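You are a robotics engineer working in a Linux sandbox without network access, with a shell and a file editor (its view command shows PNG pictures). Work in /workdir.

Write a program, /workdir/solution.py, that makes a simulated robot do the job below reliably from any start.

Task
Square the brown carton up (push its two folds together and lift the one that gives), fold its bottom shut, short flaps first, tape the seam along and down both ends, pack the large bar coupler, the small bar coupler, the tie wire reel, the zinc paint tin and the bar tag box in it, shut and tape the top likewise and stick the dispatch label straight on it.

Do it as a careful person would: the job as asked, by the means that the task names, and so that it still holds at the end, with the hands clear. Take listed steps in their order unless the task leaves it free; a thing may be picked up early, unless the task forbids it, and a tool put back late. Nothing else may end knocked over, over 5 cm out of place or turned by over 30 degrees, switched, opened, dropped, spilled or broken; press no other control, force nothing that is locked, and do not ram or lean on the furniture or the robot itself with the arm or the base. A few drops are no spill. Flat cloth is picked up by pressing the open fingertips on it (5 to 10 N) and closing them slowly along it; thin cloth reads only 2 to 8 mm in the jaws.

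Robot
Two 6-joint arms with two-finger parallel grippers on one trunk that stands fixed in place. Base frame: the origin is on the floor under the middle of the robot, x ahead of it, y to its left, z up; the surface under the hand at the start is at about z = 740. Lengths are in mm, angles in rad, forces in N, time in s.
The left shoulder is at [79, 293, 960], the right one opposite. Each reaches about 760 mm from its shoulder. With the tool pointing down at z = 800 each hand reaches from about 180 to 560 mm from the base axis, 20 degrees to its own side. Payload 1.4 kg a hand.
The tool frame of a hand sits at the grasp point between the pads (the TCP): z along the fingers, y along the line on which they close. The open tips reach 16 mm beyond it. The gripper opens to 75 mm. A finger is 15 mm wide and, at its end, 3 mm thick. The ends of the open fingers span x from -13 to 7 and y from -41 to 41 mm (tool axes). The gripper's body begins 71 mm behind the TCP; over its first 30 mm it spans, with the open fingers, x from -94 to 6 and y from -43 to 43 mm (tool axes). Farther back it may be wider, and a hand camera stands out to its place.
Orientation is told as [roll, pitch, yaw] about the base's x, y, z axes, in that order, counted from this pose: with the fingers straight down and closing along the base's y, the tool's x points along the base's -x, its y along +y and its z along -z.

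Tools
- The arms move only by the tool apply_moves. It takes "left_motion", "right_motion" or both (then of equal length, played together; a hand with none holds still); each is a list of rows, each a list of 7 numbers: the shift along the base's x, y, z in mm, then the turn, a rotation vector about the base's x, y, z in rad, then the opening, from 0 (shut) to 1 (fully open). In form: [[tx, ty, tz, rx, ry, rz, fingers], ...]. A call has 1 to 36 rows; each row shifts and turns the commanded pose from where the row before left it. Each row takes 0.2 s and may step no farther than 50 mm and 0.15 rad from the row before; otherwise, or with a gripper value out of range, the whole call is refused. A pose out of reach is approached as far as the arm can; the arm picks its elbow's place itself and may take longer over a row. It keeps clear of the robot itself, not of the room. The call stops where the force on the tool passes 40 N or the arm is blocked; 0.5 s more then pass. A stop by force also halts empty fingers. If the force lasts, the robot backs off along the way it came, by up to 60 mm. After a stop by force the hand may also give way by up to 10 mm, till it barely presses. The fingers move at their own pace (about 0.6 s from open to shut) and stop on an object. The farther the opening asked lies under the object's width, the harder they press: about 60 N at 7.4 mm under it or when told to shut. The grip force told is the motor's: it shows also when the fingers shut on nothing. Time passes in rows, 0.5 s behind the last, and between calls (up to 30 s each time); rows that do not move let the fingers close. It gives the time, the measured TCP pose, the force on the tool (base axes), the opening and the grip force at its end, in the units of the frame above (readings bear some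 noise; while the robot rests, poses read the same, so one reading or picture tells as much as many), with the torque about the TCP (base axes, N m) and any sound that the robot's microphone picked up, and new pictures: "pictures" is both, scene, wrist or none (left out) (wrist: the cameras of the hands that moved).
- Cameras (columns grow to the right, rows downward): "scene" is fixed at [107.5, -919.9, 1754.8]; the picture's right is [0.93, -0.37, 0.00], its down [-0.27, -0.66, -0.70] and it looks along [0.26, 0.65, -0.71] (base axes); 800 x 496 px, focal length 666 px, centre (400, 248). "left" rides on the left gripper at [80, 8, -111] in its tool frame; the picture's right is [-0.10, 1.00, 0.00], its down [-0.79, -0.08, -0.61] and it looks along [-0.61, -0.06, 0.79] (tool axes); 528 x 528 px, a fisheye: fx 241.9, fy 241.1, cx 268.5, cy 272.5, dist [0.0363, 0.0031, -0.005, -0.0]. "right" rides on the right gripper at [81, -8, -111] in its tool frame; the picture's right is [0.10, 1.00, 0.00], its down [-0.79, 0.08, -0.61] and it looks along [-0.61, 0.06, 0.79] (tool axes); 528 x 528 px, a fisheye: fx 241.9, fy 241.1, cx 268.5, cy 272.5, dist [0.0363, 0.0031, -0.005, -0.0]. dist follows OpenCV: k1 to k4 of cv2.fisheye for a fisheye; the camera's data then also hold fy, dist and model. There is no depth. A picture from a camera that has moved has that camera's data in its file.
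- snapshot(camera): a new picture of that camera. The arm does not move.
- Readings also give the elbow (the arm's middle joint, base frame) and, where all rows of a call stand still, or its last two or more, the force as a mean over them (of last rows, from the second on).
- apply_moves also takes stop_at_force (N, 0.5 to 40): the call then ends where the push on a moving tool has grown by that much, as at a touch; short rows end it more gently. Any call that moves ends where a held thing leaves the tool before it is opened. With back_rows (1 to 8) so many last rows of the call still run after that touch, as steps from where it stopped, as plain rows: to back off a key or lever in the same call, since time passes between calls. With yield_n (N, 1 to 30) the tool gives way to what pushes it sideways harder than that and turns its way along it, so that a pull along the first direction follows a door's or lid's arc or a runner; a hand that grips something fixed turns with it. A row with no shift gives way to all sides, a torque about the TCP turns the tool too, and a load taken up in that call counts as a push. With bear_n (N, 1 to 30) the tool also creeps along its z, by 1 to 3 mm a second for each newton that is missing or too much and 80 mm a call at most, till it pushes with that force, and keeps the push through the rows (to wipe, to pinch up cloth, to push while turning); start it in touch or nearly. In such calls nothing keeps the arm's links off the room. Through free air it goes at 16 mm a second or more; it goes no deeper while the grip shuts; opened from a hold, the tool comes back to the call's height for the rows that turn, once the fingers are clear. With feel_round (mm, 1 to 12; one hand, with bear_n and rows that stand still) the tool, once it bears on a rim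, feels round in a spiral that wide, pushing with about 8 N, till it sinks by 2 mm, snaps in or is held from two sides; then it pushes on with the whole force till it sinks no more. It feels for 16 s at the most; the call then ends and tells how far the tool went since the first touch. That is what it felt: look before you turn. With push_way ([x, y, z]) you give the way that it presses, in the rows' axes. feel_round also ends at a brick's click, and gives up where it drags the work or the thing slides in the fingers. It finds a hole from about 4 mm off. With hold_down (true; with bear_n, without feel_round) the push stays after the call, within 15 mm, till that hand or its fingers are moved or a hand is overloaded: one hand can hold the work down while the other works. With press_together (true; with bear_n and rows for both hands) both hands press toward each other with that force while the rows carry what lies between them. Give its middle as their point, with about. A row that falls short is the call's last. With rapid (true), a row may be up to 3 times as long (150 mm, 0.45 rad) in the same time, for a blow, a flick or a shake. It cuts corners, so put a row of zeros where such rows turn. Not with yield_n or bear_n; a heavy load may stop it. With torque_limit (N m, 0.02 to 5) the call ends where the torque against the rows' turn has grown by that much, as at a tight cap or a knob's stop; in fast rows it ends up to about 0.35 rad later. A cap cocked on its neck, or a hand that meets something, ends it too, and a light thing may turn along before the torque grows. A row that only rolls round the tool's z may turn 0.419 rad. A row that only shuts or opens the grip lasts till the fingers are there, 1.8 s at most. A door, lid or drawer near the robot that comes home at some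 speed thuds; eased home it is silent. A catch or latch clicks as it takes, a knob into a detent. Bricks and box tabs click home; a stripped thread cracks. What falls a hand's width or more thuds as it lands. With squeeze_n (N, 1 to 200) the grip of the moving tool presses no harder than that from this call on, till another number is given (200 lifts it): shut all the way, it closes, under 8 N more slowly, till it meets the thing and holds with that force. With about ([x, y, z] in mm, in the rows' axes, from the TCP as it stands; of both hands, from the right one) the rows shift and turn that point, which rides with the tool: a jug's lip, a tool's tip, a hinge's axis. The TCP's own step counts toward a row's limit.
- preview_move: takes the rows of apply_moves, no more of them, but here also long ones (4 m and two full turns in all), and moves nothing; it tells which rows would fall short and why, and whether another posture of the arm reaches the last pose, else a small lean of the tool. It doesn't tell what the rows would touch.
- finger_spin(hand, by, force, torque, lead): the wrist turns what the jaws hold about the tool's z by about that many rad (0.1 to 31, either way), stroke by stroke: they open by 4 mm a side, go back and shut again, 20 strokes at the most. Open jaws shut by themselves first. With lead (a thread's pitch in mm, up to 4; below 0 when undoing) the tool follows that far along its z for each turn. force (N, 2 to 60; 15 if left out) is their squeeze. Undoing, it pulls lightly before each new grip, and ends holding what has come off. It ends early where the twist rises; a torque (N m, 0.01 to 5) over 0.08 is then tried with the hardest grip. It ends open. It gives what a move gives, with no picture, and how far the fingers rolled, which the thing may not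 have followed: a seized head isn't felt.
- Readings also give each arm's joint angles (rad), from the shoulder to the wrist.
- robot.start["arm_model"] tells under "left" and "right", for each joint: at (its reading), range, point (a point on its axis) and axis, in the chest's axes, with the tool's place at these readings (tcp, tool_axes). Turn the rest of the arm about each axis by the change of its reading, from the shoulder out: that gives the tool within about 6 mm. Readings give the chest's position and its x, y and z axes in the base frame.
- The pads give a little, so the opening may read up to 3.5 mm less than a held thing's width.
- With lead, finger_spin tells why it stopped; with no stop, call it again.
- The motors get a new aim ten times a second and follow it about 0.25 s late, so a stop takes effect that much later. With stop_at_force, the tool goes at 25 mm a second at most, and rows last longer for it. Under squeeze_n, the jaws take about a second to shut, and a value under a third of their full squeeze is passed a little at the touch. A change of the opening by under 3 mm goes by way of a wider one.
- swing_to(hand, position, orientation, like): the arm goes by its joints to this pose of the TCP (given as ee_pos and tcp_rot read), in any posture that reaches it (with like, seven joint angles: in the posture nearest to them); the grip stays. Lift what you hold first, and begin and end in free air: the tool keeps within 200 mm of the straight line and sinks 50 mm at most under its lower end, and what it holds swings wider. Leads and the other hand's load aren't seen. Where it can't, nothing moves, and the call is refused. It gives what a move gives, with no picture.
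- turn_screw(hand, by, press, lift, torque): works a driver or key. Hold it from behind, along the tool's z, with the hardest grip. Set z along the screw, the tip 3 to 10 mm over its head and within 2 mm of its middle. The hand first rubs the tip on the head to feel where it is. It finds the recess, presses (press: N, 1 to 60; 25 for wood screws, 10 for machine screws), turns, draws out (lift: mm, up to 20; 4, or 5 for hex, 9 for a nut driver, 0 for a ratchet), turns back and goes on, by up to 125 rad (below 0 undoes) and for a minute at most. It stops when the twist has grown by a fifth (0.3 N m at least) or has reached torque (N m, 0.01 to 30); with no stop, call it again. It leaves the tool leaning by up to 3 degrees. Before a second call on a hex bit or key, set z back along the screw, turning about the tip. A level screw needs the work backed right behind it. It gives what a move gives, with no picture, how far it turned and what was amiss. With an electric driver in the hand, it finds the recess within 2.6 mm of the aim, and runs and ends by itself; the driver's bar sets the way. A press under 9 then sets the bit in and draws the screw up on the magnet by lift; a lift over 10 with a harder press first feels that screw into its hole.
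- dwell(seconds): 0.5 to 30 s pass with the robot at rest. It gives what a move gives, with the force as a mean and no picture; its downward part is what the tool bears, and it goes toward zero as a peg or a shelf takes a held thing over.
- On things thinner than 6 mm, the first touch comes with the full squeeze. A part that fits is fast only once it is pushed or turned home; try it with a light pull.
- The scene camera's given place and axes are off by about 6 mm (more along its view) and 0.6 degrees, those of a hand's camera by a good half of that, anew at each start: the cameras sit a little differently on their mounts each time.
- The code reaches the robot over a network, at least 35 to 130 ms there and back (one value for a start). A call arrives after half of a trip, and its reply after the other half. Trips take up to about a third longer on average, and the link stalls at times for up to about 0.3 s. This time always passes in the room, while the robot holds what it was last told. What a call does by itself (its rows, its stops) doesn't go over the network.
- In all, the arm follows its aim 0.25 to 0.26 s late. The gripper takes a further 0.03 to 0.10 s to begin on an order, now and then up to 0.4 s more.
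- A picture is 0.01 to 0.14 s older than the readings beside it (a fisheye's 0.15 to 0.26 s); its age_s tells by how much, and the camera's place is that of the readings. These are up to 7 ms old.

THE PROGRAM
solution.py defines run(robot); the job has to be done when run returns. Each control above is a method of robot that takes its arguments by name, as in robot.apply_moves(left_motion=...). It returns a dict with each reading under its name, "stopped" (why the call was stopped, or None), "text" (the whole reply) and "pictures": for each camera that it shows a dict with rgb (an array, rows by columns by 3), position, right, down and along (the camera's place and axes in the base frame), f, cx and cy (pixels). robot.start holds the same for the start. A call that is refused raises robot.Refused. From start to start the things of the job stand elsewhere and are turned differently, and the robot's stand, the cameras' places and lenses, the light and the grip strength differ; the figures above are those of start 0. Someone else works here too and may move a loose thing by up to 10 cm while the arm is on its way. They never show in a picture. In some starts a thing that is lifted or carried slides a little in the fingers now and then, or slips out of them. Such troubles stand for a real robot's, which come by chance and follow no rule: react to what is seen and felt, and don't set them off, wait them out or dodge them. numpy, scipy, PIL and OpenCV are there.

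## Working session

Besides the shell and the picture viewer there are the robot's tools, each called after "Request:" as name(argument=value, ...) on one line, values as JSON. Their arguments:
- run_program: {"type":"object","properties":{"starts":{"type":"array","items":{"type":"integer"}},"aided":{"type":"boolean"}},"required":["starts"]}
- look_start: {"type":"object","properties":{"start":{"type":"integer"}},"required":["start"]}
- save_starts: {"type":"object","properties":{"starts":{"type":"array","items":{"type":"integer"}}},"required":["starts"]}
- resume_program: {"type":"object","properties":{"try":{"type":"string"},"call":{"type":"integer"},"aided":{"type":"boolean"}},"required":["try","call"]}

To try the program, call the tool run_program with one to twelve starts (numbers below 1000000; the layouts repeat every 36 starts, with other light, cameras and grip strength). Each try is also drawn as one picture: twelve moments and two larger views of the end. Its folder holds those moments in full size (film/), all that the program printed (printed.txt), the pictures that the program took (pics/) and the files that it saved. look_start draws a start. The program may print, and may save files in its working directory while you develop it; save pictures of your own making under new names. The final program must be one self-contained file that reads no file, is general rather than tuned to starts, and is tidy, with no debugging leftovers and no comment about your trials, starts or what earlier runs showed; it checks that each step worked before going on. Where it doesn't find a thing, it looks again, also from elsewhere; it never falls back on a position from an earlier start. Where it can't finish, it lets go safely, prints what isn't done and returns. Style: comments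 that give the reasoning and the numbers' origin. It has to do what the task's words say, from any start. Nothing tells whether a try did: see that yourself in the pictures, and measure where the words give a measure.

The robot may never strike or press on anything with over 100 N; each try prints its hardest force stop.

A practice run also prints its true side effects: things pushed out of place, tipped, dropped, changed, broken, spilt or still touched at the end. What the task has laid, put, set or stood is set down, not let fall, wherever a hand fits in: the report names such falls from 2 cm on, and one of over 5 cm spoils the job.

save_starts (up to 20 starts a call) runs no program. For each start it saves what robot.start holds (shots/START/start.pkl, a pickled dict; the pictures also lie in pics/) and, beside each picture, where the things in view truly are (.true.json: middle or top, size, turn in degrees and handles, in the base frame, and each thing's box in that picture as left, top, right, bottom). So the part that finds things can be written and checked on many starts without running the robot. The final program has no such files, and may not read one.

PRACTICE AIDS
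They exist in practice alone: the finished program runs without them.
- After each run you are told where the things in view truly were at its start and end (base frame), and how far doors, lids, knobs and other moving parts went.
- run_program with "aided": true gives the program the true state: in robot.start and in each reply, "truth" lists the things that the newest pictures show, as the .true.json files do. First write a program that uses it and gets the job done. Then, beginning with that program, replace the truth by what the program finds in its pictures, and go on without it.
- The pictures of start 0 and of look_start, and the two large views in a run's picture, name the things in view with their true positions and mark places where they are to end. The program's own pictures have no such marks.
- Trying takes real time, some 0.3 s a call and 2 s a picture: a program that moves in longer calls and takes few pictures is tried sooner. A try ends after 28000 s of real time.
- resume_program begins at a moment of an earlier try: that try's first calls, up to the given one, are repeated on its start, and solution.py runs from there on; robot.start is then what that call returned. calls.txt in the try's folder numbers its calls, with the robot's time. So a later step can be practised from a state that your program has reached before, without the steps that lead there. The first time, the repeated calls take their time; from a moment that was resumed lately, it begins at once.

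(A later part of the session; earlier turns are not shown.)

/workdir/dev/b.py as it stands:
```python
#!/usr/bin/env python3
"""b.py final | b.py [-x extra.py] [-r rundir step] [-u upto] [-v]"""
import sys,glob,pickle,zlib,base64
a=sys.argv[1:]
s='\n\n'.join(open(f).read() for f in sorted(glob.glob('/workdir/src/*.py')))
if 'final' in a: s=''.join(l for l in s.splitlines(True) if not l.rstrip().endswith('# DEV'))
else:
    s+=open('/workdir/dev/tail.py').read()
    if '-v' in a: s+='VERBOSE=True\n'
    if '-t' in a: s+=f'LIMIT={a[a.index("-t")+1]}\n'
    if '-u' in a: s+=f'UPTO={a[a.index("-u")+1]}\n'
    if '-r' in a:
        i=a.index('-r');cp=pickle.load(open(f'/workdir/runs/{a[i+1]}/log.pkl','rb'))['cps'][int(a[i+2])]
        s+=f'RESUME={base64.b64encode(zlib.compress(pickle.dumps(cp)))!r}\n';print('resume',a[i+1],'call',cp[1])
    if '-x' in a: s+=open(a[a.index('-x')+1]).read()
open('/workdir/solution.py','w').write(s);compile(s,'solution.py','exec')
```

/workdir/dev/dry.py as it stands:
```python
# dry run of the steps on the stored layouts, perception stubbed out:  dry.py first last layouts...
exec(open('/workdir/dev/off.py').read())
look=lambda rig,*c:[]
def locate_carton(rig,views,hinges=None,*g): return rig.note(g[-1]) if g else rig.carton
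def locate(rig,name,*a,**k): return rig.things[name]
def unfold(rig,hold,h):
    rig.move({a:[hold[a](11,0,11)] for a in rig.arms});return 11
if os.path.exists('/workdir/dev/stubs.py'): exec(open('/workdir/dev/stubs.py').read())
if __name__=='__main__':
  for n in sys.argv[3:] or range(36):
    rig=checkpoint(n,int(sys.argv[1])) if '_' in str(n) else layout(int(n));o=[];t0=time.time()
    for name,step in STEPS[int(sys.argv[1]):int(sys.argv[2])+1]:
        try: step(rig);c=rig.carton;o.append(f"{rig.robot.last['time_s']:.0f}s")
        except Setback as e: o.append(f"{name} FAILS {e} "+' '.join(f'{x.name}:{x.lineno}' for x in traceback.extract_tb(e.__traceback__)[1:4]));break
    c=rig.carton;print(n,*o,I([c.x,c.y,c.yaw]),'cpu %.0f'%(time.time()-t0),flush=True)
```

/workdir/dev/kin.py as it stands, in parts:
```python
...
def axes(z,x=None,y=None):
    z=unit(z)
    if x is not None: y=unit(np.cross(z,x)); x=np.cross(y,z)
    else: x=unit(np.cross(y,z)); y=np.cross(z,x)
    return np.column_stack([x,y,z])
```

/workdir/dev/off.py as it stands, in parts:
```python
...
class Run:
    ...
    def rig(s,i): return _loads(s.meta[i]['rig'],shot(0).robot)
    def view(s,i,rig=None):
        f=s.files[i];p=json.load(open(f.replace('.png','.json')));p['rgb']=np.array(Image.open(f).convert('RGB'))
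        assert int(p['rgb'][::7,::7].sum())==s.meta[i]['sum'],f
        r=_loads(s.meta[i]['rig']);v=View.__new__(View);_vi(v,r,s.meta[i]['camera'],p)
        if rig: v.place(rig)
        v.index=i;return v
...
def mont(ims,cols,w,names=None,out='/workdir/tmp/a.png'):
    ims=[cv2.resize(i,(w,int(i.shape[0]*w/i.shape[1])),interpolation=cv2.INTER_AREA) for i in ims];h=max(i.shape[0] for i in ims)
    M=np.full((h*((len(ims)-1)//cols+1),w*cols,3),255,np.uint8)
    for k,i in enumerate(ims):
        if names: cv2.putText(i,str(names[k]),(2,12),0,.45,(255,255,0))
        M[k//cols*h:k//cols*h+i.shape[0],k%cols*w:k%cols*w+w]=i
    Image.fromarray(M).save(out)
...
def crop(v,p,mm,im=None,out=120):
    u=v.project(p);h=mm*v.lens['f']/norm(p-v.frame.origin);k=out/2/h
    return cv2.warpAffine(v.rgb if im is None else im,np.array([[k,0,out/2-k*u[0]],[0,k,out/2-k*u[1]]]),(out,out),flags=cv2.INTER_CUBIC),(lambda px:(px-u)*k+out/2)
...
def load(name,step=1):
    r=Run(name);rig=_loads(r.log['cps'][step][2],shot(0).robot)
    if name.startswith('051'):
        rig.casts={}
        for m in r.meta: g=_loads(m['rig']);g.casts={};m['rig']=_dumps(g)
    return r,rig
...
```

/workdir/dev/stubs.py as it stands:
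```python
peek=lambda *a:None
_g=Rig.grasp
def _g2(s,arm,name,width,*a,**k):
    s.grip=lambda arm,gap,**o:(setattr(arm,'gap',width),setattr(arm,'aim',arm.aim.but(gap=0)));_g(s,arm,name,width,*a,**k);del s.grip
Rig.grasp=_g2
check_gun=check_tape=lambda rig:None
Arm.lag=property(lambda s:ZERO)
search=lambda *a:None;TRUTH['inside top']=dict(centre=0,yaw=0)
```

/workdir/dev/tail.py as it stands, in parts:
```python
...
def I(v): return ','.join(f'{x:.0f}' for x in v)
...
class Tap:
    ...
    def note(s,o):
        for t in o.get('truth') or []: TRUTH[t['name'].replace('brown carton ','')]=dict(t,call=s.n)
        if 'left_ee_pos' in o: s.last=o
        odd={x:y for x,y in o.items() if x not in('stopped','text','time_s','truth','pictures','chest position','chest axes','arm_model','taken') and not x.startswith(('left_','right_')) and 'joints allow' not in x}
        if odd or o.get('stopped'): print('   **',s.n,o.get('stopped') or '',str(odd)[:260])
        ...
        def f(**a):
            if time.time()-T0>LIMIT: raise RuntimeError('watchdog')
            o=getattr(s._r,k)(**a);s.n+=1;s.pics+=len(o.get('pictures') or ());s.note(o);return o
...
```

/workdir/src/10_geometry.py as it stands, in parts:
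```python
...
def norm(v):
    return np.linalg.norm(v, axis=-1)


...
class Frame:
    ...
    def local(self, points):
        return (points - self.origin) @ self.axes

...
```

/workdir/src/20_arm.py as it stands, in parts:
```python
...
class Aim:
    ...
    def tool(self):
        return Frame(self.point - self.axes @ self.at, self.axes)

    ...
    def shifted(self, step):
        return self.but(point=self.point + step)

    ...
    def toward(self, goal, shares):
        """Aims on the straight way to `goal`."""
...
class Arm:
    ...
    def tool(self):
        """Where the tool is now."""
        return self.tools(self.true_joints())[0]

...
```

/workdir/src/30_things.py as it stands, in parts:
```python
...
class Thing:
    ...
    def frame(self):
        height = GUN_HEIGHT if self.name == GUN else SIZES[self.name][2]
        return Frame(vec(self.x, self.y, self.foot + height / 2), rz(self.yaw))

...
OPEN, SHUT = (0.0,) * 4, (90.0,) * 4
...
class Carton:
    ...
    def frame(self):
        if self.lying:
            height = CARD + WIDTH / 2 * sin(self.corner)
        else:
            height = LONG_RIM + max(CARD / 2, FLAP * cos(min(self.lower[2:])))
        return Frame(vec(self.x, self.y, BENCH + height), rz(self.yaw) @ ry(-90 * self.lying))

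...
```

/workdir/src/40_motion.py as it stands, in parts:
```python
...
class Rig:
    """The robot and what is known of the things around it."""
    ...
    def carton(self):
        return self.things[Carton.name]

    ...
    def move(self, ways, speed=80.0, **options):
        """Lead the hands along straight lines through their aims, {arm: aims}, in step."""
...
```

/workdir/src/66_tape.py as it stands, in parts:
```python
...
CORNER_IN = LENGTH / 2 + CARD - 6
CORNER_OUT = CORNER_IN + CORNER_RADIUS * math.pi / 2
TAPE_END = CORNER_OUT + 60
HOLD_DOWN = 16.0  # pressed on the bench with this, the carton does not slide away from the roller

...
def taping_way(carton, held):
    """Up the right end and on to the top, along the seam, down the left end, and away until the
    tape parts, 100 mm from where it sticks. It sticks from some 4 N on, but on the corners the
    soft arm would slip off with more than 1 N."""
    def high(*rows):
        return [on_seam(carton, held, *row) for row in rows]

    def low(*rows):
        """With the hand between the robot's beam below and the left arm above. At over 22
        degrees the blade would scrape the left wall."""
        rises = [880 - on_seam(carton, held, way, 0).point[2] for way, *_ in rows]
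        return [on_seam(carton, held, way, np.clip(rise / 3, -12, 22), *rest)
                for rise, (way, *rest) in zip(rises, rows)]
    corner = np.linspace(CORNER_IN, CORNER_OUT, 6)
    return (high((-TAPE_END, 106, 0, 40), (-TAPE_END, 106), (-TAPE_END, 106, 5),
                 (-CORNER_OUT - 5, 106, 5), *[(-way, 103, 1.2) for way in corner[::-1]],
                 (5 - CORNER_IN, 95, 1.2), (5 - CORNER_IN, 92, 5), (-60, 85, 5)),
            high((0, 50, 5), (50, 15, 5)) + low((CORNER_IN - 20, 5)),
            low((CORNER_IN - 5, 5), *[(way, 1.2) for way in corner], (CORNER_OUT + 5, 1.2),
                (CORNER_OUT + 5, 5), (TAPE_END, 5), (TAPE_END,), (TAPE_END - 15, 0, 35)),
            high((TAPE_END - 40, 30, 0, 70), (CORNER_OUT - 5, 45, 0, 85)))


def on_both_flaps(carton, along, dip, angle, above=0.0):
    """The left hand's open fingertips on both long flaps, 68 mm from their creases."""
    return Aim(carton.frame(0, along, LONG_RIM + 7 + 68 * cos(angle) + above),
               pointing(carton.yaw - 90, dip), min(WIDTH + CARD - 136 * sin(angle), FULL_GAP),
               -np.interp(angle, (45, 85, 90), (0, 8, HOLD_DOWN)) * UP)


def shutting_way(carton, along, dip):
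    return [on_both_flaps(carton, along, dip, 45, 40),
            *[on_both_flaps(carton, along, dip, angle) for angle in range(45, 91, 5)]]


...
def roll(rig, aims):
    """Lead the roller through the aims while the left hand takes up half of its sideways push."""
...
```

```bash
cd /workdir; cat > tmp/x.py <<'E'
def HOOK(rig,i):
    left,right=rig.arms;chosen=(30,45)
    rig.move({left: shutting_way(rig.carton, *chosen)[:1]})
    rig.move({left: shutting_way(rig.carton, *chosen)}, 50)
    c = rig.note(replace(rig.carton, upper=SHUT));S=partial(on_seam,c,right.load.frame)
    for lat,s in ((0,25),(-55,0),(0,-12)):
        w=-TAPE_END+s
        for row in [(w,106,0,30),(w,106),(w,106,5)]+[(w+d,106,5) for d in range(8,56-s,8)]+[(-CORNER_OUT-8,106,0,40),(-CORNER_OUT-8,106,0,120)]:
            print(lat,I(row));roll(rig,[S(*row).shifted(lat*c.frame.axes[:,0])])
UPTO=8
E
python3 dev/b.py -v -r ../tmp/cp 8 -x tmp/x.py
```

```text
resume ../tmp/cp call 371
```

Request:
resume_program(try="073_start2", call=371, aided=true)

```text
start 2: the program ran to its end; ended at 739 s after 34 calls; force stops 0; side effects: wk carton back top is still touched; wk carton front top is still touched; wk gun is still touched; picture: runs/076_start2/film.png
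truly, at the start (base frame, mm): brown carton middle [410.0, -145.0, 742.0], turned -90.0 degrees; large bar coupler middle [311.0, 214.0, 756.0], turned -173.0 degrees; brown carton inside top [365.0, -145.0, 828.0], turned -90.0 degrees; small bar coupler middle [423.0, 61.0, 753.0], turned 125.0 degrees; tie wire reel middle [285.0, 31.0, 755.0], turned -175.0 degrees; zinc paint tin middle [405.0, 250.0, 760.0], turned 73.0 degrees; bar tag box middle [418.0, 147.0, 755.0], turned -172.0 degrees; dispatch label middle [555.0, 70.0, 815.0], turned -90.0 degrees; brown carton left bottom flap middle [320.0, -110.0, 749.0], turned to 0.0 degrees (shut 90.0, open 0.0); brown carton front bottom flap middle [316.0, -145.0, 742.0], turned to 0.0 degrees (shut 90.0, open 0.0); brown carton left wall middle [410.0, -110.0, 749.0], turned to 2.0 degrees (shut 90.0, open 0.0); brown carton left top flap middle [500.0, -110.0, 749.0], turned to 0.0 degrees (shut 90.0, open 0.0); brown carton back bottom flap middle [316.0, -315.0, 752.0], turned to 0.0 degrees (shut 90.0, open 0.0); brown carton front top flap middle [504.0, -145.0, 742.0], turned to 0.0 degrees (shut 90.0, open 0.0); brown carton back wall middle [410.0, -315.0, 752.0], turned to 178.0 degrees (shut 90.0, open 0.0); brown carton back top flap middle [504.0, -315.0, 752.0], turned to 0.0 degrees (shut 90.0, open 0.0)
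truly, at the end (base frame, mm): brown carton middle [553.0, -130.0, 792.0], turned -85.0 degrees; large bar coupler middle [462.0, -236.0, 763.0], turned -83.0 degrees; tie wire reel middle [525.0, -178.0, 762.0], turned -148.0 degrees; zinc paint tin middle [451.0, -192.0, 767.0], turned -102.0 degrees; dispatch label middle [555.0, 70.0, 815.0], turned -90.0 degrees; brown carton left top flap middle [460.0, -59.0, 839.0], turned to 90.0 degrees (shut 90.0, open 0.0); brown carton back top flap middle [423.0, -141.0, 843.0], turned to 89.8 degrees (shut 90.0, open 0.0); red tape gun middle [498.0, -479.0, 949.0], turned 99.0 degrees; brown carton front top flap middle [510.0, -133.0, 843.0], turned to 90.3 degrees (shut 90.0, open 0.0); brown carton left wall middle [456.0, -16.0, 792.0], turned to 89.8 degrees (shut 90.0, open 0.0); brown carton back wall middle [380.0, -145.0, 792.0], turned to 90.2 degrees (shut 90.0, open 0.0); brown carton right top flap middle [473.0, -216.0, 839.0], turned to 90.0 degrees (shut 90.0, open 0.0); brown carton right bottom flap middle [473.0, -216.0, 745.0], turned to 89.7 degrees (shut 90.0, open 0.0); brown carton right wall middle [477.0, -259.0, 792.0], turned to 89.8 degrees (shut 90.0, open 0.0); label feeder middle [581.0, 70.0, 777.0], turned -90.0 degrees; leaflet middle [779.0, -250.0, 873.0], turned -90.0 degrees
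truly, parts that move: brown carton left bottom flap turns from 90 (shut) to 0 (open) degrees: 0 at the start, 0 to 0 on the way, 0 at the end; brown carton front bottom flap turns from 90 (shut) to 0 (open) degrees: 0 at the start, 0 to 0 on the way, 0 at the end; brown carton left wall turns from 90 (shut) to 0 (open) degrees: 2 at the start, 2 to 89.8 on the way, 89.8 at the end; brown carton left top flap turns from 90 (shut) to 0 (open) degrees: 0 at the start, 0 to 90 on the way, 90 at the end; brown carton back bottom flap turns from 90 (shut) to 0 (open) degrees: 0 at the start, 0 to 0 on the way, 0 at the end; brown carton front top flap turns from 90 (shut) to 0 (open) degrees: 0 at the start, 0 to 90.3 on the way, 90.3 at the end; brown carton back wall turns from 90 (shut) to 0 (open) degrees: 178 at the start, 90.2 to 178 on the way, 90.2 at the end; brown carton back top flap turns from 90 (shut) to 0 (open) degrees: 0 at the start, 0 to 89.9 on the way, 89.8 at the end
```

```bash
cd /workdir; dev/o | grep -E "roll r|heard|SETB|Err" | cut -c1-80
```

```text
 374 roll r at 480,-299,802 lag -1,2,-1 -0,0,0 F 1,-1,-5 gap 21.8
 375 roll r at 477,-271,803 lag -1,0,-0 -0,0,0 F 0,0,-6 gap 21.8
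   ** 376  {'heard': 'rip'}
 376 roll r at 477,-268,805 lag -1,3,2 0,-0,0 F -0,-5,-6 gap 21.8
   ** 377  {'heard': 'rip'}
 377 roll r at 477,-268,813 lag -1,3,1 0,0,1 F 1,-5,-5 gap 21.8
 378 roll r at 478,-267,821 lag 0,4,1 0,-0,1 F 0,-4,-4 gap 21.8
 379 roll r at 478,-268,827 lag -0,3,-0 0,-0,1 F 1,-4,-6 gap 21.8
 380 roll r at 479,-312,828 lag -3,-1,-2 -0,0,-0 F -0,0,-5 gap 21.8
   ** 381  {'heard': 'snap'}
 381 roll r at 487,-390,829 lag -1,0,-2 -0,0,-0 F 0,-1,-5 gap 21.8
 382 roll r at 425,-304,778 lag -1,2,-1 0,0,0 F 1,-0,-3 gap 21.8
 383 roll r at 422,-276,778 lag -1,-0,-1 -0,0,-0 F 0,-0,-4 gap 21.8
 384 roll r at 423,-273,781 lag -0,3,2 -0,-0,1 F -1,-6,-5 gap 21.8
 385 roll r at 423,-273,788 lag -0,3,2 -0,-0,1 F 1,-6,-7 gap 21.8
 386 roll r at 422,-273,796 lag -1,3,1 -0,-0,1 F 0,-4,-5 gap 21.8
 387 roll r at 422,-273,803 lag -1,3,1 -0,-0,1 F -1,-5,-4 gap 21.8
 388 roll r at 422,-273,811 lag -1,3,0 -0,-0,1 F 1,-6,-6 gap 21.8
 389 roll r at 422,-273,819 lag -1,3,1 -0,0,0 F 1,-4,-6 gap 21.8
 390 roll r at 422,-273,827 lag -1,3,1 -0,0,0 F 0,-5,-6 gap 21.8
 391 roll r at 424,-315,829 lag -2,1,-2 0,1,0 F -1,-0,-4 gap 21.8
 392 roll r at 433,-396,830 lag -0,-1,-1 -0,0,0 F 0,1,-5 gap 21.8
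 393 roll r at 478,-298,766 lag -3,3,-0 0,0,0 F -2,-0,-4 gap 21.8
 394 roll r at 478,-271,766 lag -1,0,-1 0,-0,0 F 0,-1,-4 gap 21.8
   ** 395  {'heard': 'rip'}
 395 roll r at 477,-268,769 lag -1,4,2 0,-0,1 F 1,-5,-4 gap 21.8
 396 roll r at 477,-268,775 lag -1,3,0 0,-0,0 F 0,-5,-6 gap 21.8
 397 roll r at 477,-267,783 lag -1,4,1 0,-0,1 F -0,-6,-4 gap 21.8
   ** 398  {'heard': 'rip'}
 398 roll r at 477,-268,790 lag -1,4,-1 0,-0,0 F 0,-5,-5 gap 21.8
   ** 399  {'heard': 'snap, rip'}
 399 roll r at 478,-267,799 lag -0,4,1 0,-0,1 F 2,-5,-5 gap 21.8
 400 roll r at 478,-267,807 lag -0,4,0 0,-0,1 F 0,-4,-6 gap 21.8
   ** 401  {'heard': 'rip'}
 401 roll r at 477,-267,815 lag -1,4,0 0,-0,1 F 0,-6,-5 gap 21.8
 402 roll r at 478,-268,822 lag -0,4,-0 0,0,1 F 0,-4,-5 gap 21.8
   ** 403  {'heard': 'rip'}
 403 roll r at 477,-268,832 lag -1,3,1 0,-0,1 F -1,-4,-6 gap 21.8
 404 roll r at 479,-310,827 lag -3,1,-4 0,1,-0 F -1,0,-4 gap 21.8
   ** 405  {'heard': 'snap'}
 405 roll r at 486,-392,829 lag -3,-1,-1 -0,0,0 F -1,0,-4 gap 21.8
```

```bash
cd /workdir; python3 - <<'E'
p='src/66_tape.py';s=open(p).read()
s=s.replace("TAPE_END = CORNER_OUT + 60\n","TAPE_END = CORNER_OUT + 42  # half way down, where the tape from the other mouth begins\n")
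a=s.index("    corner = np.linspace(CORNER_IN, CORNER_OUT, 6)");b=s.index("def on_both_flaps")
s=s[:a]+'''    top, side = CORNER_IN - 12, CORNER_OUT + 5
    corner = [(top, 5), (top, 0), *[(way, 0, 5) for way in np.linspace(top + 5, side - 3, 6)],
              (side, 0), (side, 5)]
    return (high((-TAPE_END, 106, 0, 40), (-TAPE_END, 106), (-TAPE_END, 106, 5),
                 *[(-way, np.interp(way, (top, side), (95, 106)), *rest)
                   for way, *rest in corner[::-1]], (-70, 87, 5)),
            high((0, 50, 5), (50, 15, 5)) + low((top - 8, 5)),
            low(*corner, (TAPE_END, 5), (TAPE_END,), (TAPE_END - 10, 0, 35)),
            high((CORNER_OUT + 15, 30, 0, 70), (CORNER_OUT - 6, 45, 0, 92)))


'''+s[b:]
s=s.replace("""    tape parts, 100 mm from where it sticks. It sticks from some 4 N on, but on the corners the
    soft arm would slip off with more than 1 N.""","""    tape parts, 100 mm from where it sticks. It sticks from some 4 N on. The roller is lifted round
    the corners, where the long flaps' ends would catch it.""")
open(p,'w').write(s)
E
cat > tmp/x.py <<'E'
_m=Rig.move
def _fine(s,ways,*a,**k):
    R=s.right
    if R in ways and any(norm(x.force)>3 for x in ways[R]) and norm(ways[R][-1].point-s.carton.frame.origin)<200:
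        for i,g in enumerate(ways[R]):
            n=1+int(norm(g.point-R.aim.point)//7)*(norm(g.force)>3)
            W={arm:arm.aim.toward(w[i],np.arange(1,n+1)/n) for arm,w in ways.items()}
            for j in range(n):
                h=len(s.heard);_m(s,{arm:[w[j]] for arm,w in W.items()},*a,**k)
                print('@',I(s.carton.frame.local(R.tool(*R.aim.at))),*s.heard[h:])
    else: _m(s,ways,*a,**k)
Rig.move=_fine
E
python3 dev/dry.py 8 8 073_start2; python3 dev/b.py -r 073_start2 8 -x tmp/x.py
```

```text
  gun 14
  grasp tape gun 20.0 of 20
  shut (30, 45)
  steady (-30, 40, -60, 65, -60)
  gun back Thing(name='tape gun', x=np.float64(365.0617299493965), y=np.float64(-606.1944431776093), yaw=np.float64(10.341176797974867), foot=740.0) Thing(name='tape gun', x=np.float64(381.2817477993156), y=np.float64(-636.8779685455343), yaw=np.float64(24.341176797974867), foot=740.0)
073_start2 96s 464,-136,5 cpu 4
resume 073_start2 call 360
```

Request:
resume_program(try="073_start2", call=360, aided=true)

```text
start 2: the program ran to its end; ended at 789 s after 95 calls; force stops 0; side effects: wk gun is still touched; picture: runs/077_start2/film.png
truly, at the start (base frame, mm): brown carton middle [410.0, -145.0, 742.0], turned -90.0 degrees; large bar coupler middle [311.0, 214.0, 756.0], turned -173.0 degrees; brown carton inside top [365.0, -145.0, 828.0], turned -90.0 degrees; small bar coupler middle [423.0, 61.0, 753.0], turned 125.0 degrees; tie wire reel middle [285.0, 31.0, 755.0], turned -175.0 degrees; zinc paint tin middle [405.0, 250.0, 760.0], turned 73.0 degrees; bar tag box middle [418.0, 147.0, 755.0], turned -172.0 degrees; dispatch label middle [555.0, 70.0, 815.0], turned -90.0 degrees; brown carton left bottom flap middle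 [320.0, -110.0, 749.0], turned to 0.0 degrees (shut 90.0, open 0.0); brown carton front bottom flap middle [316.0, -145.0, 742.0], turned to 0.0 degrees (shut 90.0, open 0.0); brown carton left wall middle [410.0, -110.0, 749.0], turned to 2.0 degrees (shut 90.0, open 0.0); brown carton left top flap middle [500.0, -110.0, 749.0], turned to 0.0 degrees (shut 90.0, open 0.0); brown carton back bottom flap middle [316.0, -315.0, 752.0], turned to 0.0 degrees (shut 90.0, open 0.0); brown carton front top flap middle [504.0, -145.0, 742.0], turned to 0.0 degrees (shut 90.0, open 0.0); brown carton back wall middle [410.0, -315.0, 752.0], turned to 178.0 degrees (shut 90.0, open 0.0); brown carton back top flap middle [504.0, -315.0, 752.0], turned to 0.0 degrees (shut 90.0, open 0.0)
truly, at the end (base frame, mm): brown carton middle [553.0, -130.0, 792.0], turned -85.0 degrees; dispatch label middle [555.0, 70.0, 815.0], turned -90.0 degrees; red tape gun middle [645.0, 73.0, 967.0], turned 115.0 degrees; label feeder middle [581.0, 70.0, 777.0], turned -90.0 degrees; brown carton left top flap middle [460.0, -59.0, 839.0], turned to 90.0 degrees (shut 90.0, open 0.0); brown carton front top flap middle [510.0, -133.0, 843.0], turned to 90.1 degrees (shut 90.0, open 0.0); brown carton left wall middle [456.0, -16.0, 792.0], turned to 89.8 degrees (shut 90.0, open 0.0); brown carton back top flap middle [423.0, -141.0, 843.0], turned to 90.3 degrees (shut 90.0, open 0.0); leaflet middle [779.0, -250.0, 873.0], turned -90.0 degrees; brown carton right top flap middle [473.0, -216.0, 839.0], turned to 90.0 degrees (shut 90.0, open 0.0); brown carton back wall middle [380.0, -145.0, 792.0], turned to 90.2 degrees (shut 90.0, open 0.0)
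truly, parts that move: brown carton left bottom flap turns from 90 (shut) to 0 (open) degrees: 0 at the start, 0 to 89.9 on the way, 89.7 at the end; brown carton front bottom flap turns from 90 (shut) to 0 (open) degrees: 0 at the start, 0 to 90 on the way, 90 at the end; brown carton left wall turns from 90 (shut) to 0 (open) degrees: 2 at the start, 2 to 89.8 on the way, 89.8 at the end; brown carton left top flap turns from 90 (shut) to 0 (open) degrees: 0 at the start, 0 to 163.1 on the way, 90 at the end; brown carton back bottom flap turns from 90 (shut) to 0 (open) degrees: 0 at the start, 0 to 90 on the way, 90 at the end; brown carton front top flap turns from 90 (shut) to 0 (open) degrees: 0 at the start, -0.4 to 90.3 on the way, 90.1 at the end; brown carton back wall turns from 90 (shut) to 0 (open) degrees: 178 at the start, 90.2 to 178 on the way, 90.2 at the end; brown carton back top flap turns from 90 (shut) to 0 (open) degrees: 0 at the start, 0 to 90.3 on the way, 90.3 at the end
```

```bash
cd /workdir; dev/o | grep "^@" | tr '\n' ' '; dev/o | grep -v "^@\|'rip" | cut -c1-150
```

```text
@ -0,-174,4 @ -2,-135,4 @ -1,-132,6 rip @ -1,-132,11 snap, rip @ -1,-131,17 @ -0,-131,23 rip @ -0,-131,30 @ -0,-132,35 @ -0,-131,41 rip @ 0,-137,41 @ -2,-140,41 @ -1,-138,52 @ -1,-133,59 @ 0,-126,66 @ 1,-117,70 @ 0,-109,69 @ 3,-103,69 @ 4,-104,70 rip @ 4,-98,70 rip @ 4,-92,70 @ 2,-85,70 @ 3,-80,70 @ 2,-74,70 rip @ 4,-67,70 @ 4,-58,70 rip @ 3,-51,70 @ 3,-43,70 @ 3,-38,70 rip @ 4,-30,70 @ 2,-22,69 @ 4,-17,69 rip @ 2,-10,69 @ 1,-2,68 @ 2,3,68 @ 2,9,67 rip @ 2,17,67 @ 1,23,67 @ 1,27,66 rip @ 1,34,66 @ 1,41,66 @ 0,46,66 rip @ -0,53,65 @ 0,60,65 @ 0,67,65 rip @ 1,73,65 @ 0,80,65 @ 1,85,65 rip @ 0,93,65 @ 1,101,65 @ 1,104,64 rip @ 1,108,64 @ -0,107,66 @ 0,110,70 @ 1,119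,72 @ -0,129,66 @ -0,136,62 @ -2,141,54 @ -1,141,41 @ -0,136,37 @ -1,134,35 rip @ -1,134,34 @ -1,134,28 @ -1,134,17 @ -2,134,13 rip @ -2,134,8 @ -1,134,4 @ 0,136,-0 snap, rip @ -0,173,13 # 077_start2
== 8 tape top call 360 t 651.5 pics 0 cpu 1 wall 0
  search tape gun 0.59 0.71 115 [-2.3  2.4  1.1]
  gun 14
  grasp tape gun 21.9 of 20
  match 0.85 0.95 319 [ 465.7 -136.1    4.8   90.7   90.    90.    40.5   41.6] [-3.8 -2.1  0.3  0.3]
  shut (30, 45)
  in hand [-1.5 -1.5  1. ] 0.8604651162790697
  steady (-30, 40, -60, 65, -60)
   ** 380  {'heard': 'snap, rip'}
   ** 447  {'heard': 'snap, rip'}
   ** 451  {'heard': 'snap'}
   ** 452 stopped in row 36 (right hand): the arm was blocked; the commanded pose is now the measured one {'stops so far': 1, 'stopped in row 36 (righ
SETBACK stopped in row 36 (right hand): the arm was blocked; the commanded pose is now the measured one ['tape:2097', 'return_gun:2027', 'travel:835',
 452  l at 390,291,1240 lag 0,0,0 0,0,0 F 0,-1,1 gap 0.0
 452  r at 681,60,1002 lag 0,0,0 0,0,0 F -0,0,-4 gap 21.8
      truth 467,-138,5,90 bbf=90? fbf=90? lbf=90? rbf=90 btf=90 ftf=90 ltf=90 rtf=90 bw=90 lw=90 rw=90
09:35
```

```bash
cd /workdir; grep "^452\|^ *452" runs/077_start2/calls.txt | cut -c1-300; grep -A0 "\*\* 452" runs/077_start2/out.txt; cat > tmp/t.py <<'E'
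exec(open('/workdir/dev/off.py').read())
r=Run('077_start2');n=len(r.meta);rig=r.rig(n-1);print(np.degrees(rig.right.read))
print([ (f[1],np.degrees(f[3])) for f in r.log['fric'][-1:]])
v=r.view(n-1);c=rig.carton
mont([v.rgb.copy(),crop(v,c.frame(0,60,20),170,out=500)[0],crop(r.view(n-3),c.frame(0,60,20),170,out=500)[0]],3,500)
E
python3 tmp/t.py
```

```text
452 789.0 s apply_moves
   ** 452 stopped in row 36 (right hand): the arm was blocked; the commanded pose is now the measured one {'stops so far': 1, 'stopped in row 36 (right hand)': 'the arm was blocked; the commanded pose is now the measured one'}
[ 32.4  53.1  53.6   1.7 111.3  60.3]
[(451, array([ 66.1,  53.6,  65.1, -28.7, 150.6, -41.2]))]
```

View /workdir/tmp/a.png

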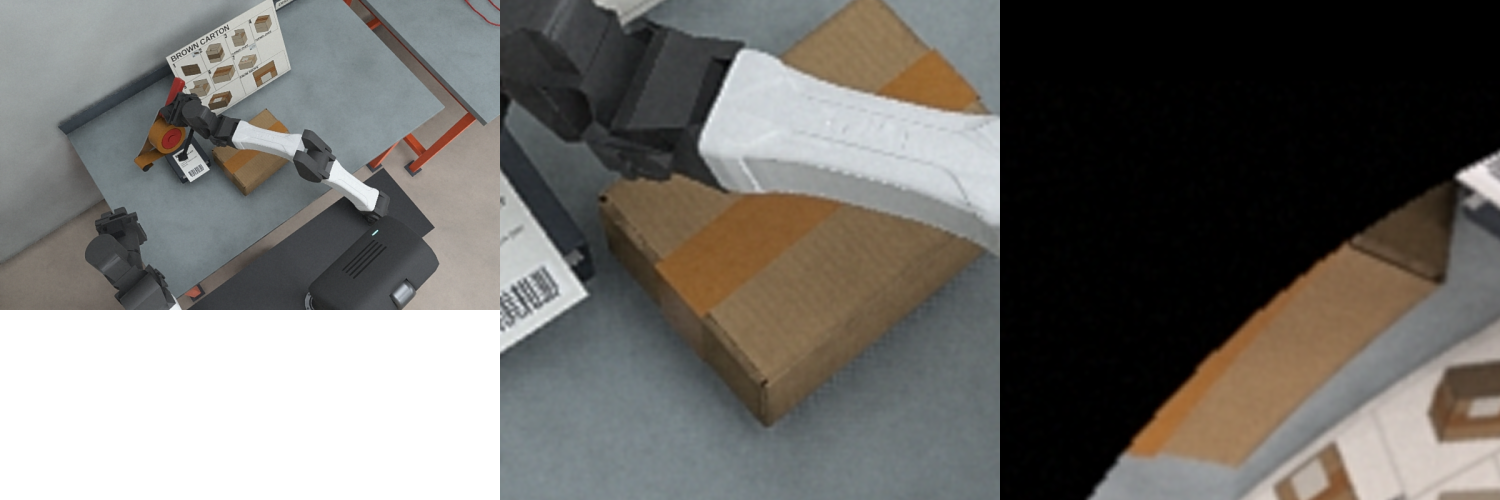

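```bash
cd /workdir; ls; wc -l src/*.py dev/*; cat src/00_head.py src/10_geometry.py
```

```text
dev
pics
runs
shots
solution.py
src
start0
tmp
    29 src/00_head.py
    89 src/10_geometry.py
   234 src/20_arm.py
   161 src/30_things.py
   352 src/40_motion.py
   292 src/50_vision.py
   144 src/55_calibrate.py
   176 src/57_survey.py
   178 src/60_square.py
    97 src/62_turn.py
   114 src/64_flaps.py
   210 src/66_tape.py
   192 src/68_pack.py
    12 src/90_run.py
    16 dev/b.py
    60 dev/cal1.py
    36 dev/cal2.py
    46 dev/cal3.py
    34 dev/cam.py
     9 dev/crop.py
   152 dev/drv.py
    15 dev/dry.py
     5 dev/drypack.py
    10 dev/gun.py
    54 dev/kin.py
     2 dev/last.sh
    25 dev/lay.py
    24 dev/lay2.py
     6 dev/mk.py
    13 dev/mk.sh
    14 dev/mont.py
     4 dev/o
    77 dev/off.py
    39 dev/p1.py
    15 dev/p10.py
    17 dev/p11.py
    11 dev/p12.py
     9 dev/p13.py
    30 dev/p14.py
    24 dev/p15.py
    21 dev/p16.py
    15 dev/p17.py
    14 dev/p18.py
    31 dev/p19.py
    19 dev/p2.py
    27 dev/p20.py
    25 dev/p21.py
    15 dev/p22.py
    13 dev/p23.py
    19 dev/p24.py
    13 dev/p25.py
    15 dev/p3.py
    22 dev/p4.py
    13 dev/p5.py
    11 dev/p6.py
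    22 dev/p7.py
    18 dev/p8.py
    22 dev/p9.py
     6 dev/pic.py
     8 dev/stubs.py
    75 dev/tail.py
     6 dev/tr.py
     9 dev/x_truth.py
  3466 total
"""Erect, tape, pack, shut and label the brown carton with two light arms.

The arms are soft and read their own poses badly, so the program

* first calibrates both arms and all cameras on the outline of the flat carton,
* keeps a model of everything on the bench, which it fits to new pictures before it touches a
  thing and after each step, to see whether the step worked,
* asks for forces rather than positions wherever a hand presses on something.

Lengths are in mm, forces in N and torques in N m. Joint angles and rotation vectors are in rad,
all other angles in degrees. Sizes of the things and of the hand were measured in pictures.
"""
import itertools
import math
from dataclasses import dataclass, field, replace
from functools import partial

import cv2
import numpy as np
from scipy.ndimage import gaussian_filter1d
from scipy.spatial.transform import Rotation

cv2.setNumThreads(1)

BENCH = 740.0  # height of the bench top, as the task gives it


class Setback(Exception):
    """A move or a step did not come out as it should."""
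# ---------------------------------------------------------------------------------------------
# Geometry
# ---------------------------------------------------------------------------------------------

def vec(*values):
    return np.array(values, float)


ZERO, UP = vec(0, 0, 0), vec(0, 0, 1)
DOWNWARD = np.diag([-1.0, 1.0, -1.0])  # the tool's axes at roll = pitch = yaw = 0


def sin(degrees):
    return math.sin(math.radians(degrees))


def cos(degrees):
    return math.cos(math.radians(degrees))


def norm(v):
    return np.linalg.norm(v, axis=-1)


def unit(v):
    return v / (norm(v)[..., None] + 1e-12)


def bearing(v):
    return math.degrees(math.atan2(v[1], v[0]))


def wrap(degrees, period=360):
    return (degrees + period / 2) % period - period / 2


def about(axis, radians):
    """Rotation matrices about the x (0), y (1) or z (2) axis, for one angle or for many."""
    i, j = (axis + 1) % 3, (axis + 2) % 3
    m = np.zeros(np.shape(radians) + (3, 3))
    m[..., axis, axis] = 1
    m[..., i, i] = m[..., j, j] = np.cos(radians)
    m[..., j, i] = np.sin(radians)
    m[..., i, j] = -m[..., j, i]
    return m


def rx(degrees):
    return about(0, math.radians(degrees))


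def ry(degrees):
    return about(1, math.radians(degrees))


def rz(degrees):
    return about(2, math.radians(degrees))


def rotation(vector):
    return Rotation.from_rotvec(vector).as_matrix()


def turn_between(old, new):
    """The rotation vector, in base axes, that takes the axes `old` to `new`."""
    return Rotation.from_matrix(new @ np.swapaxes(old, -1, -2)).as_rotvec()


def pointing(heading, dip, roll=0.0):
    """Tool axes with the fingers `dip` below level; at roll 0 the camera hangs under the hand."""
    return rz(heading) @ ry(dip - 90) @ DOWNWARD @ rz(roll)


@dataclass(frozen=True)
class Frame:
    origin: np.ndarray
    axes: np.ndarray

    def __call__(self, x, y, z):
        return self.origin + self.axes @ vec(x, y, z)

    def world(self, points):
        return self.origin + points @ self.axes.T

    def local(self, points):
        return (points - self.origin) @ self.axes

    def child(self, origin, axes=np.eye(3)):
        return Frame(self(*origin), self.axes @ axes)
```

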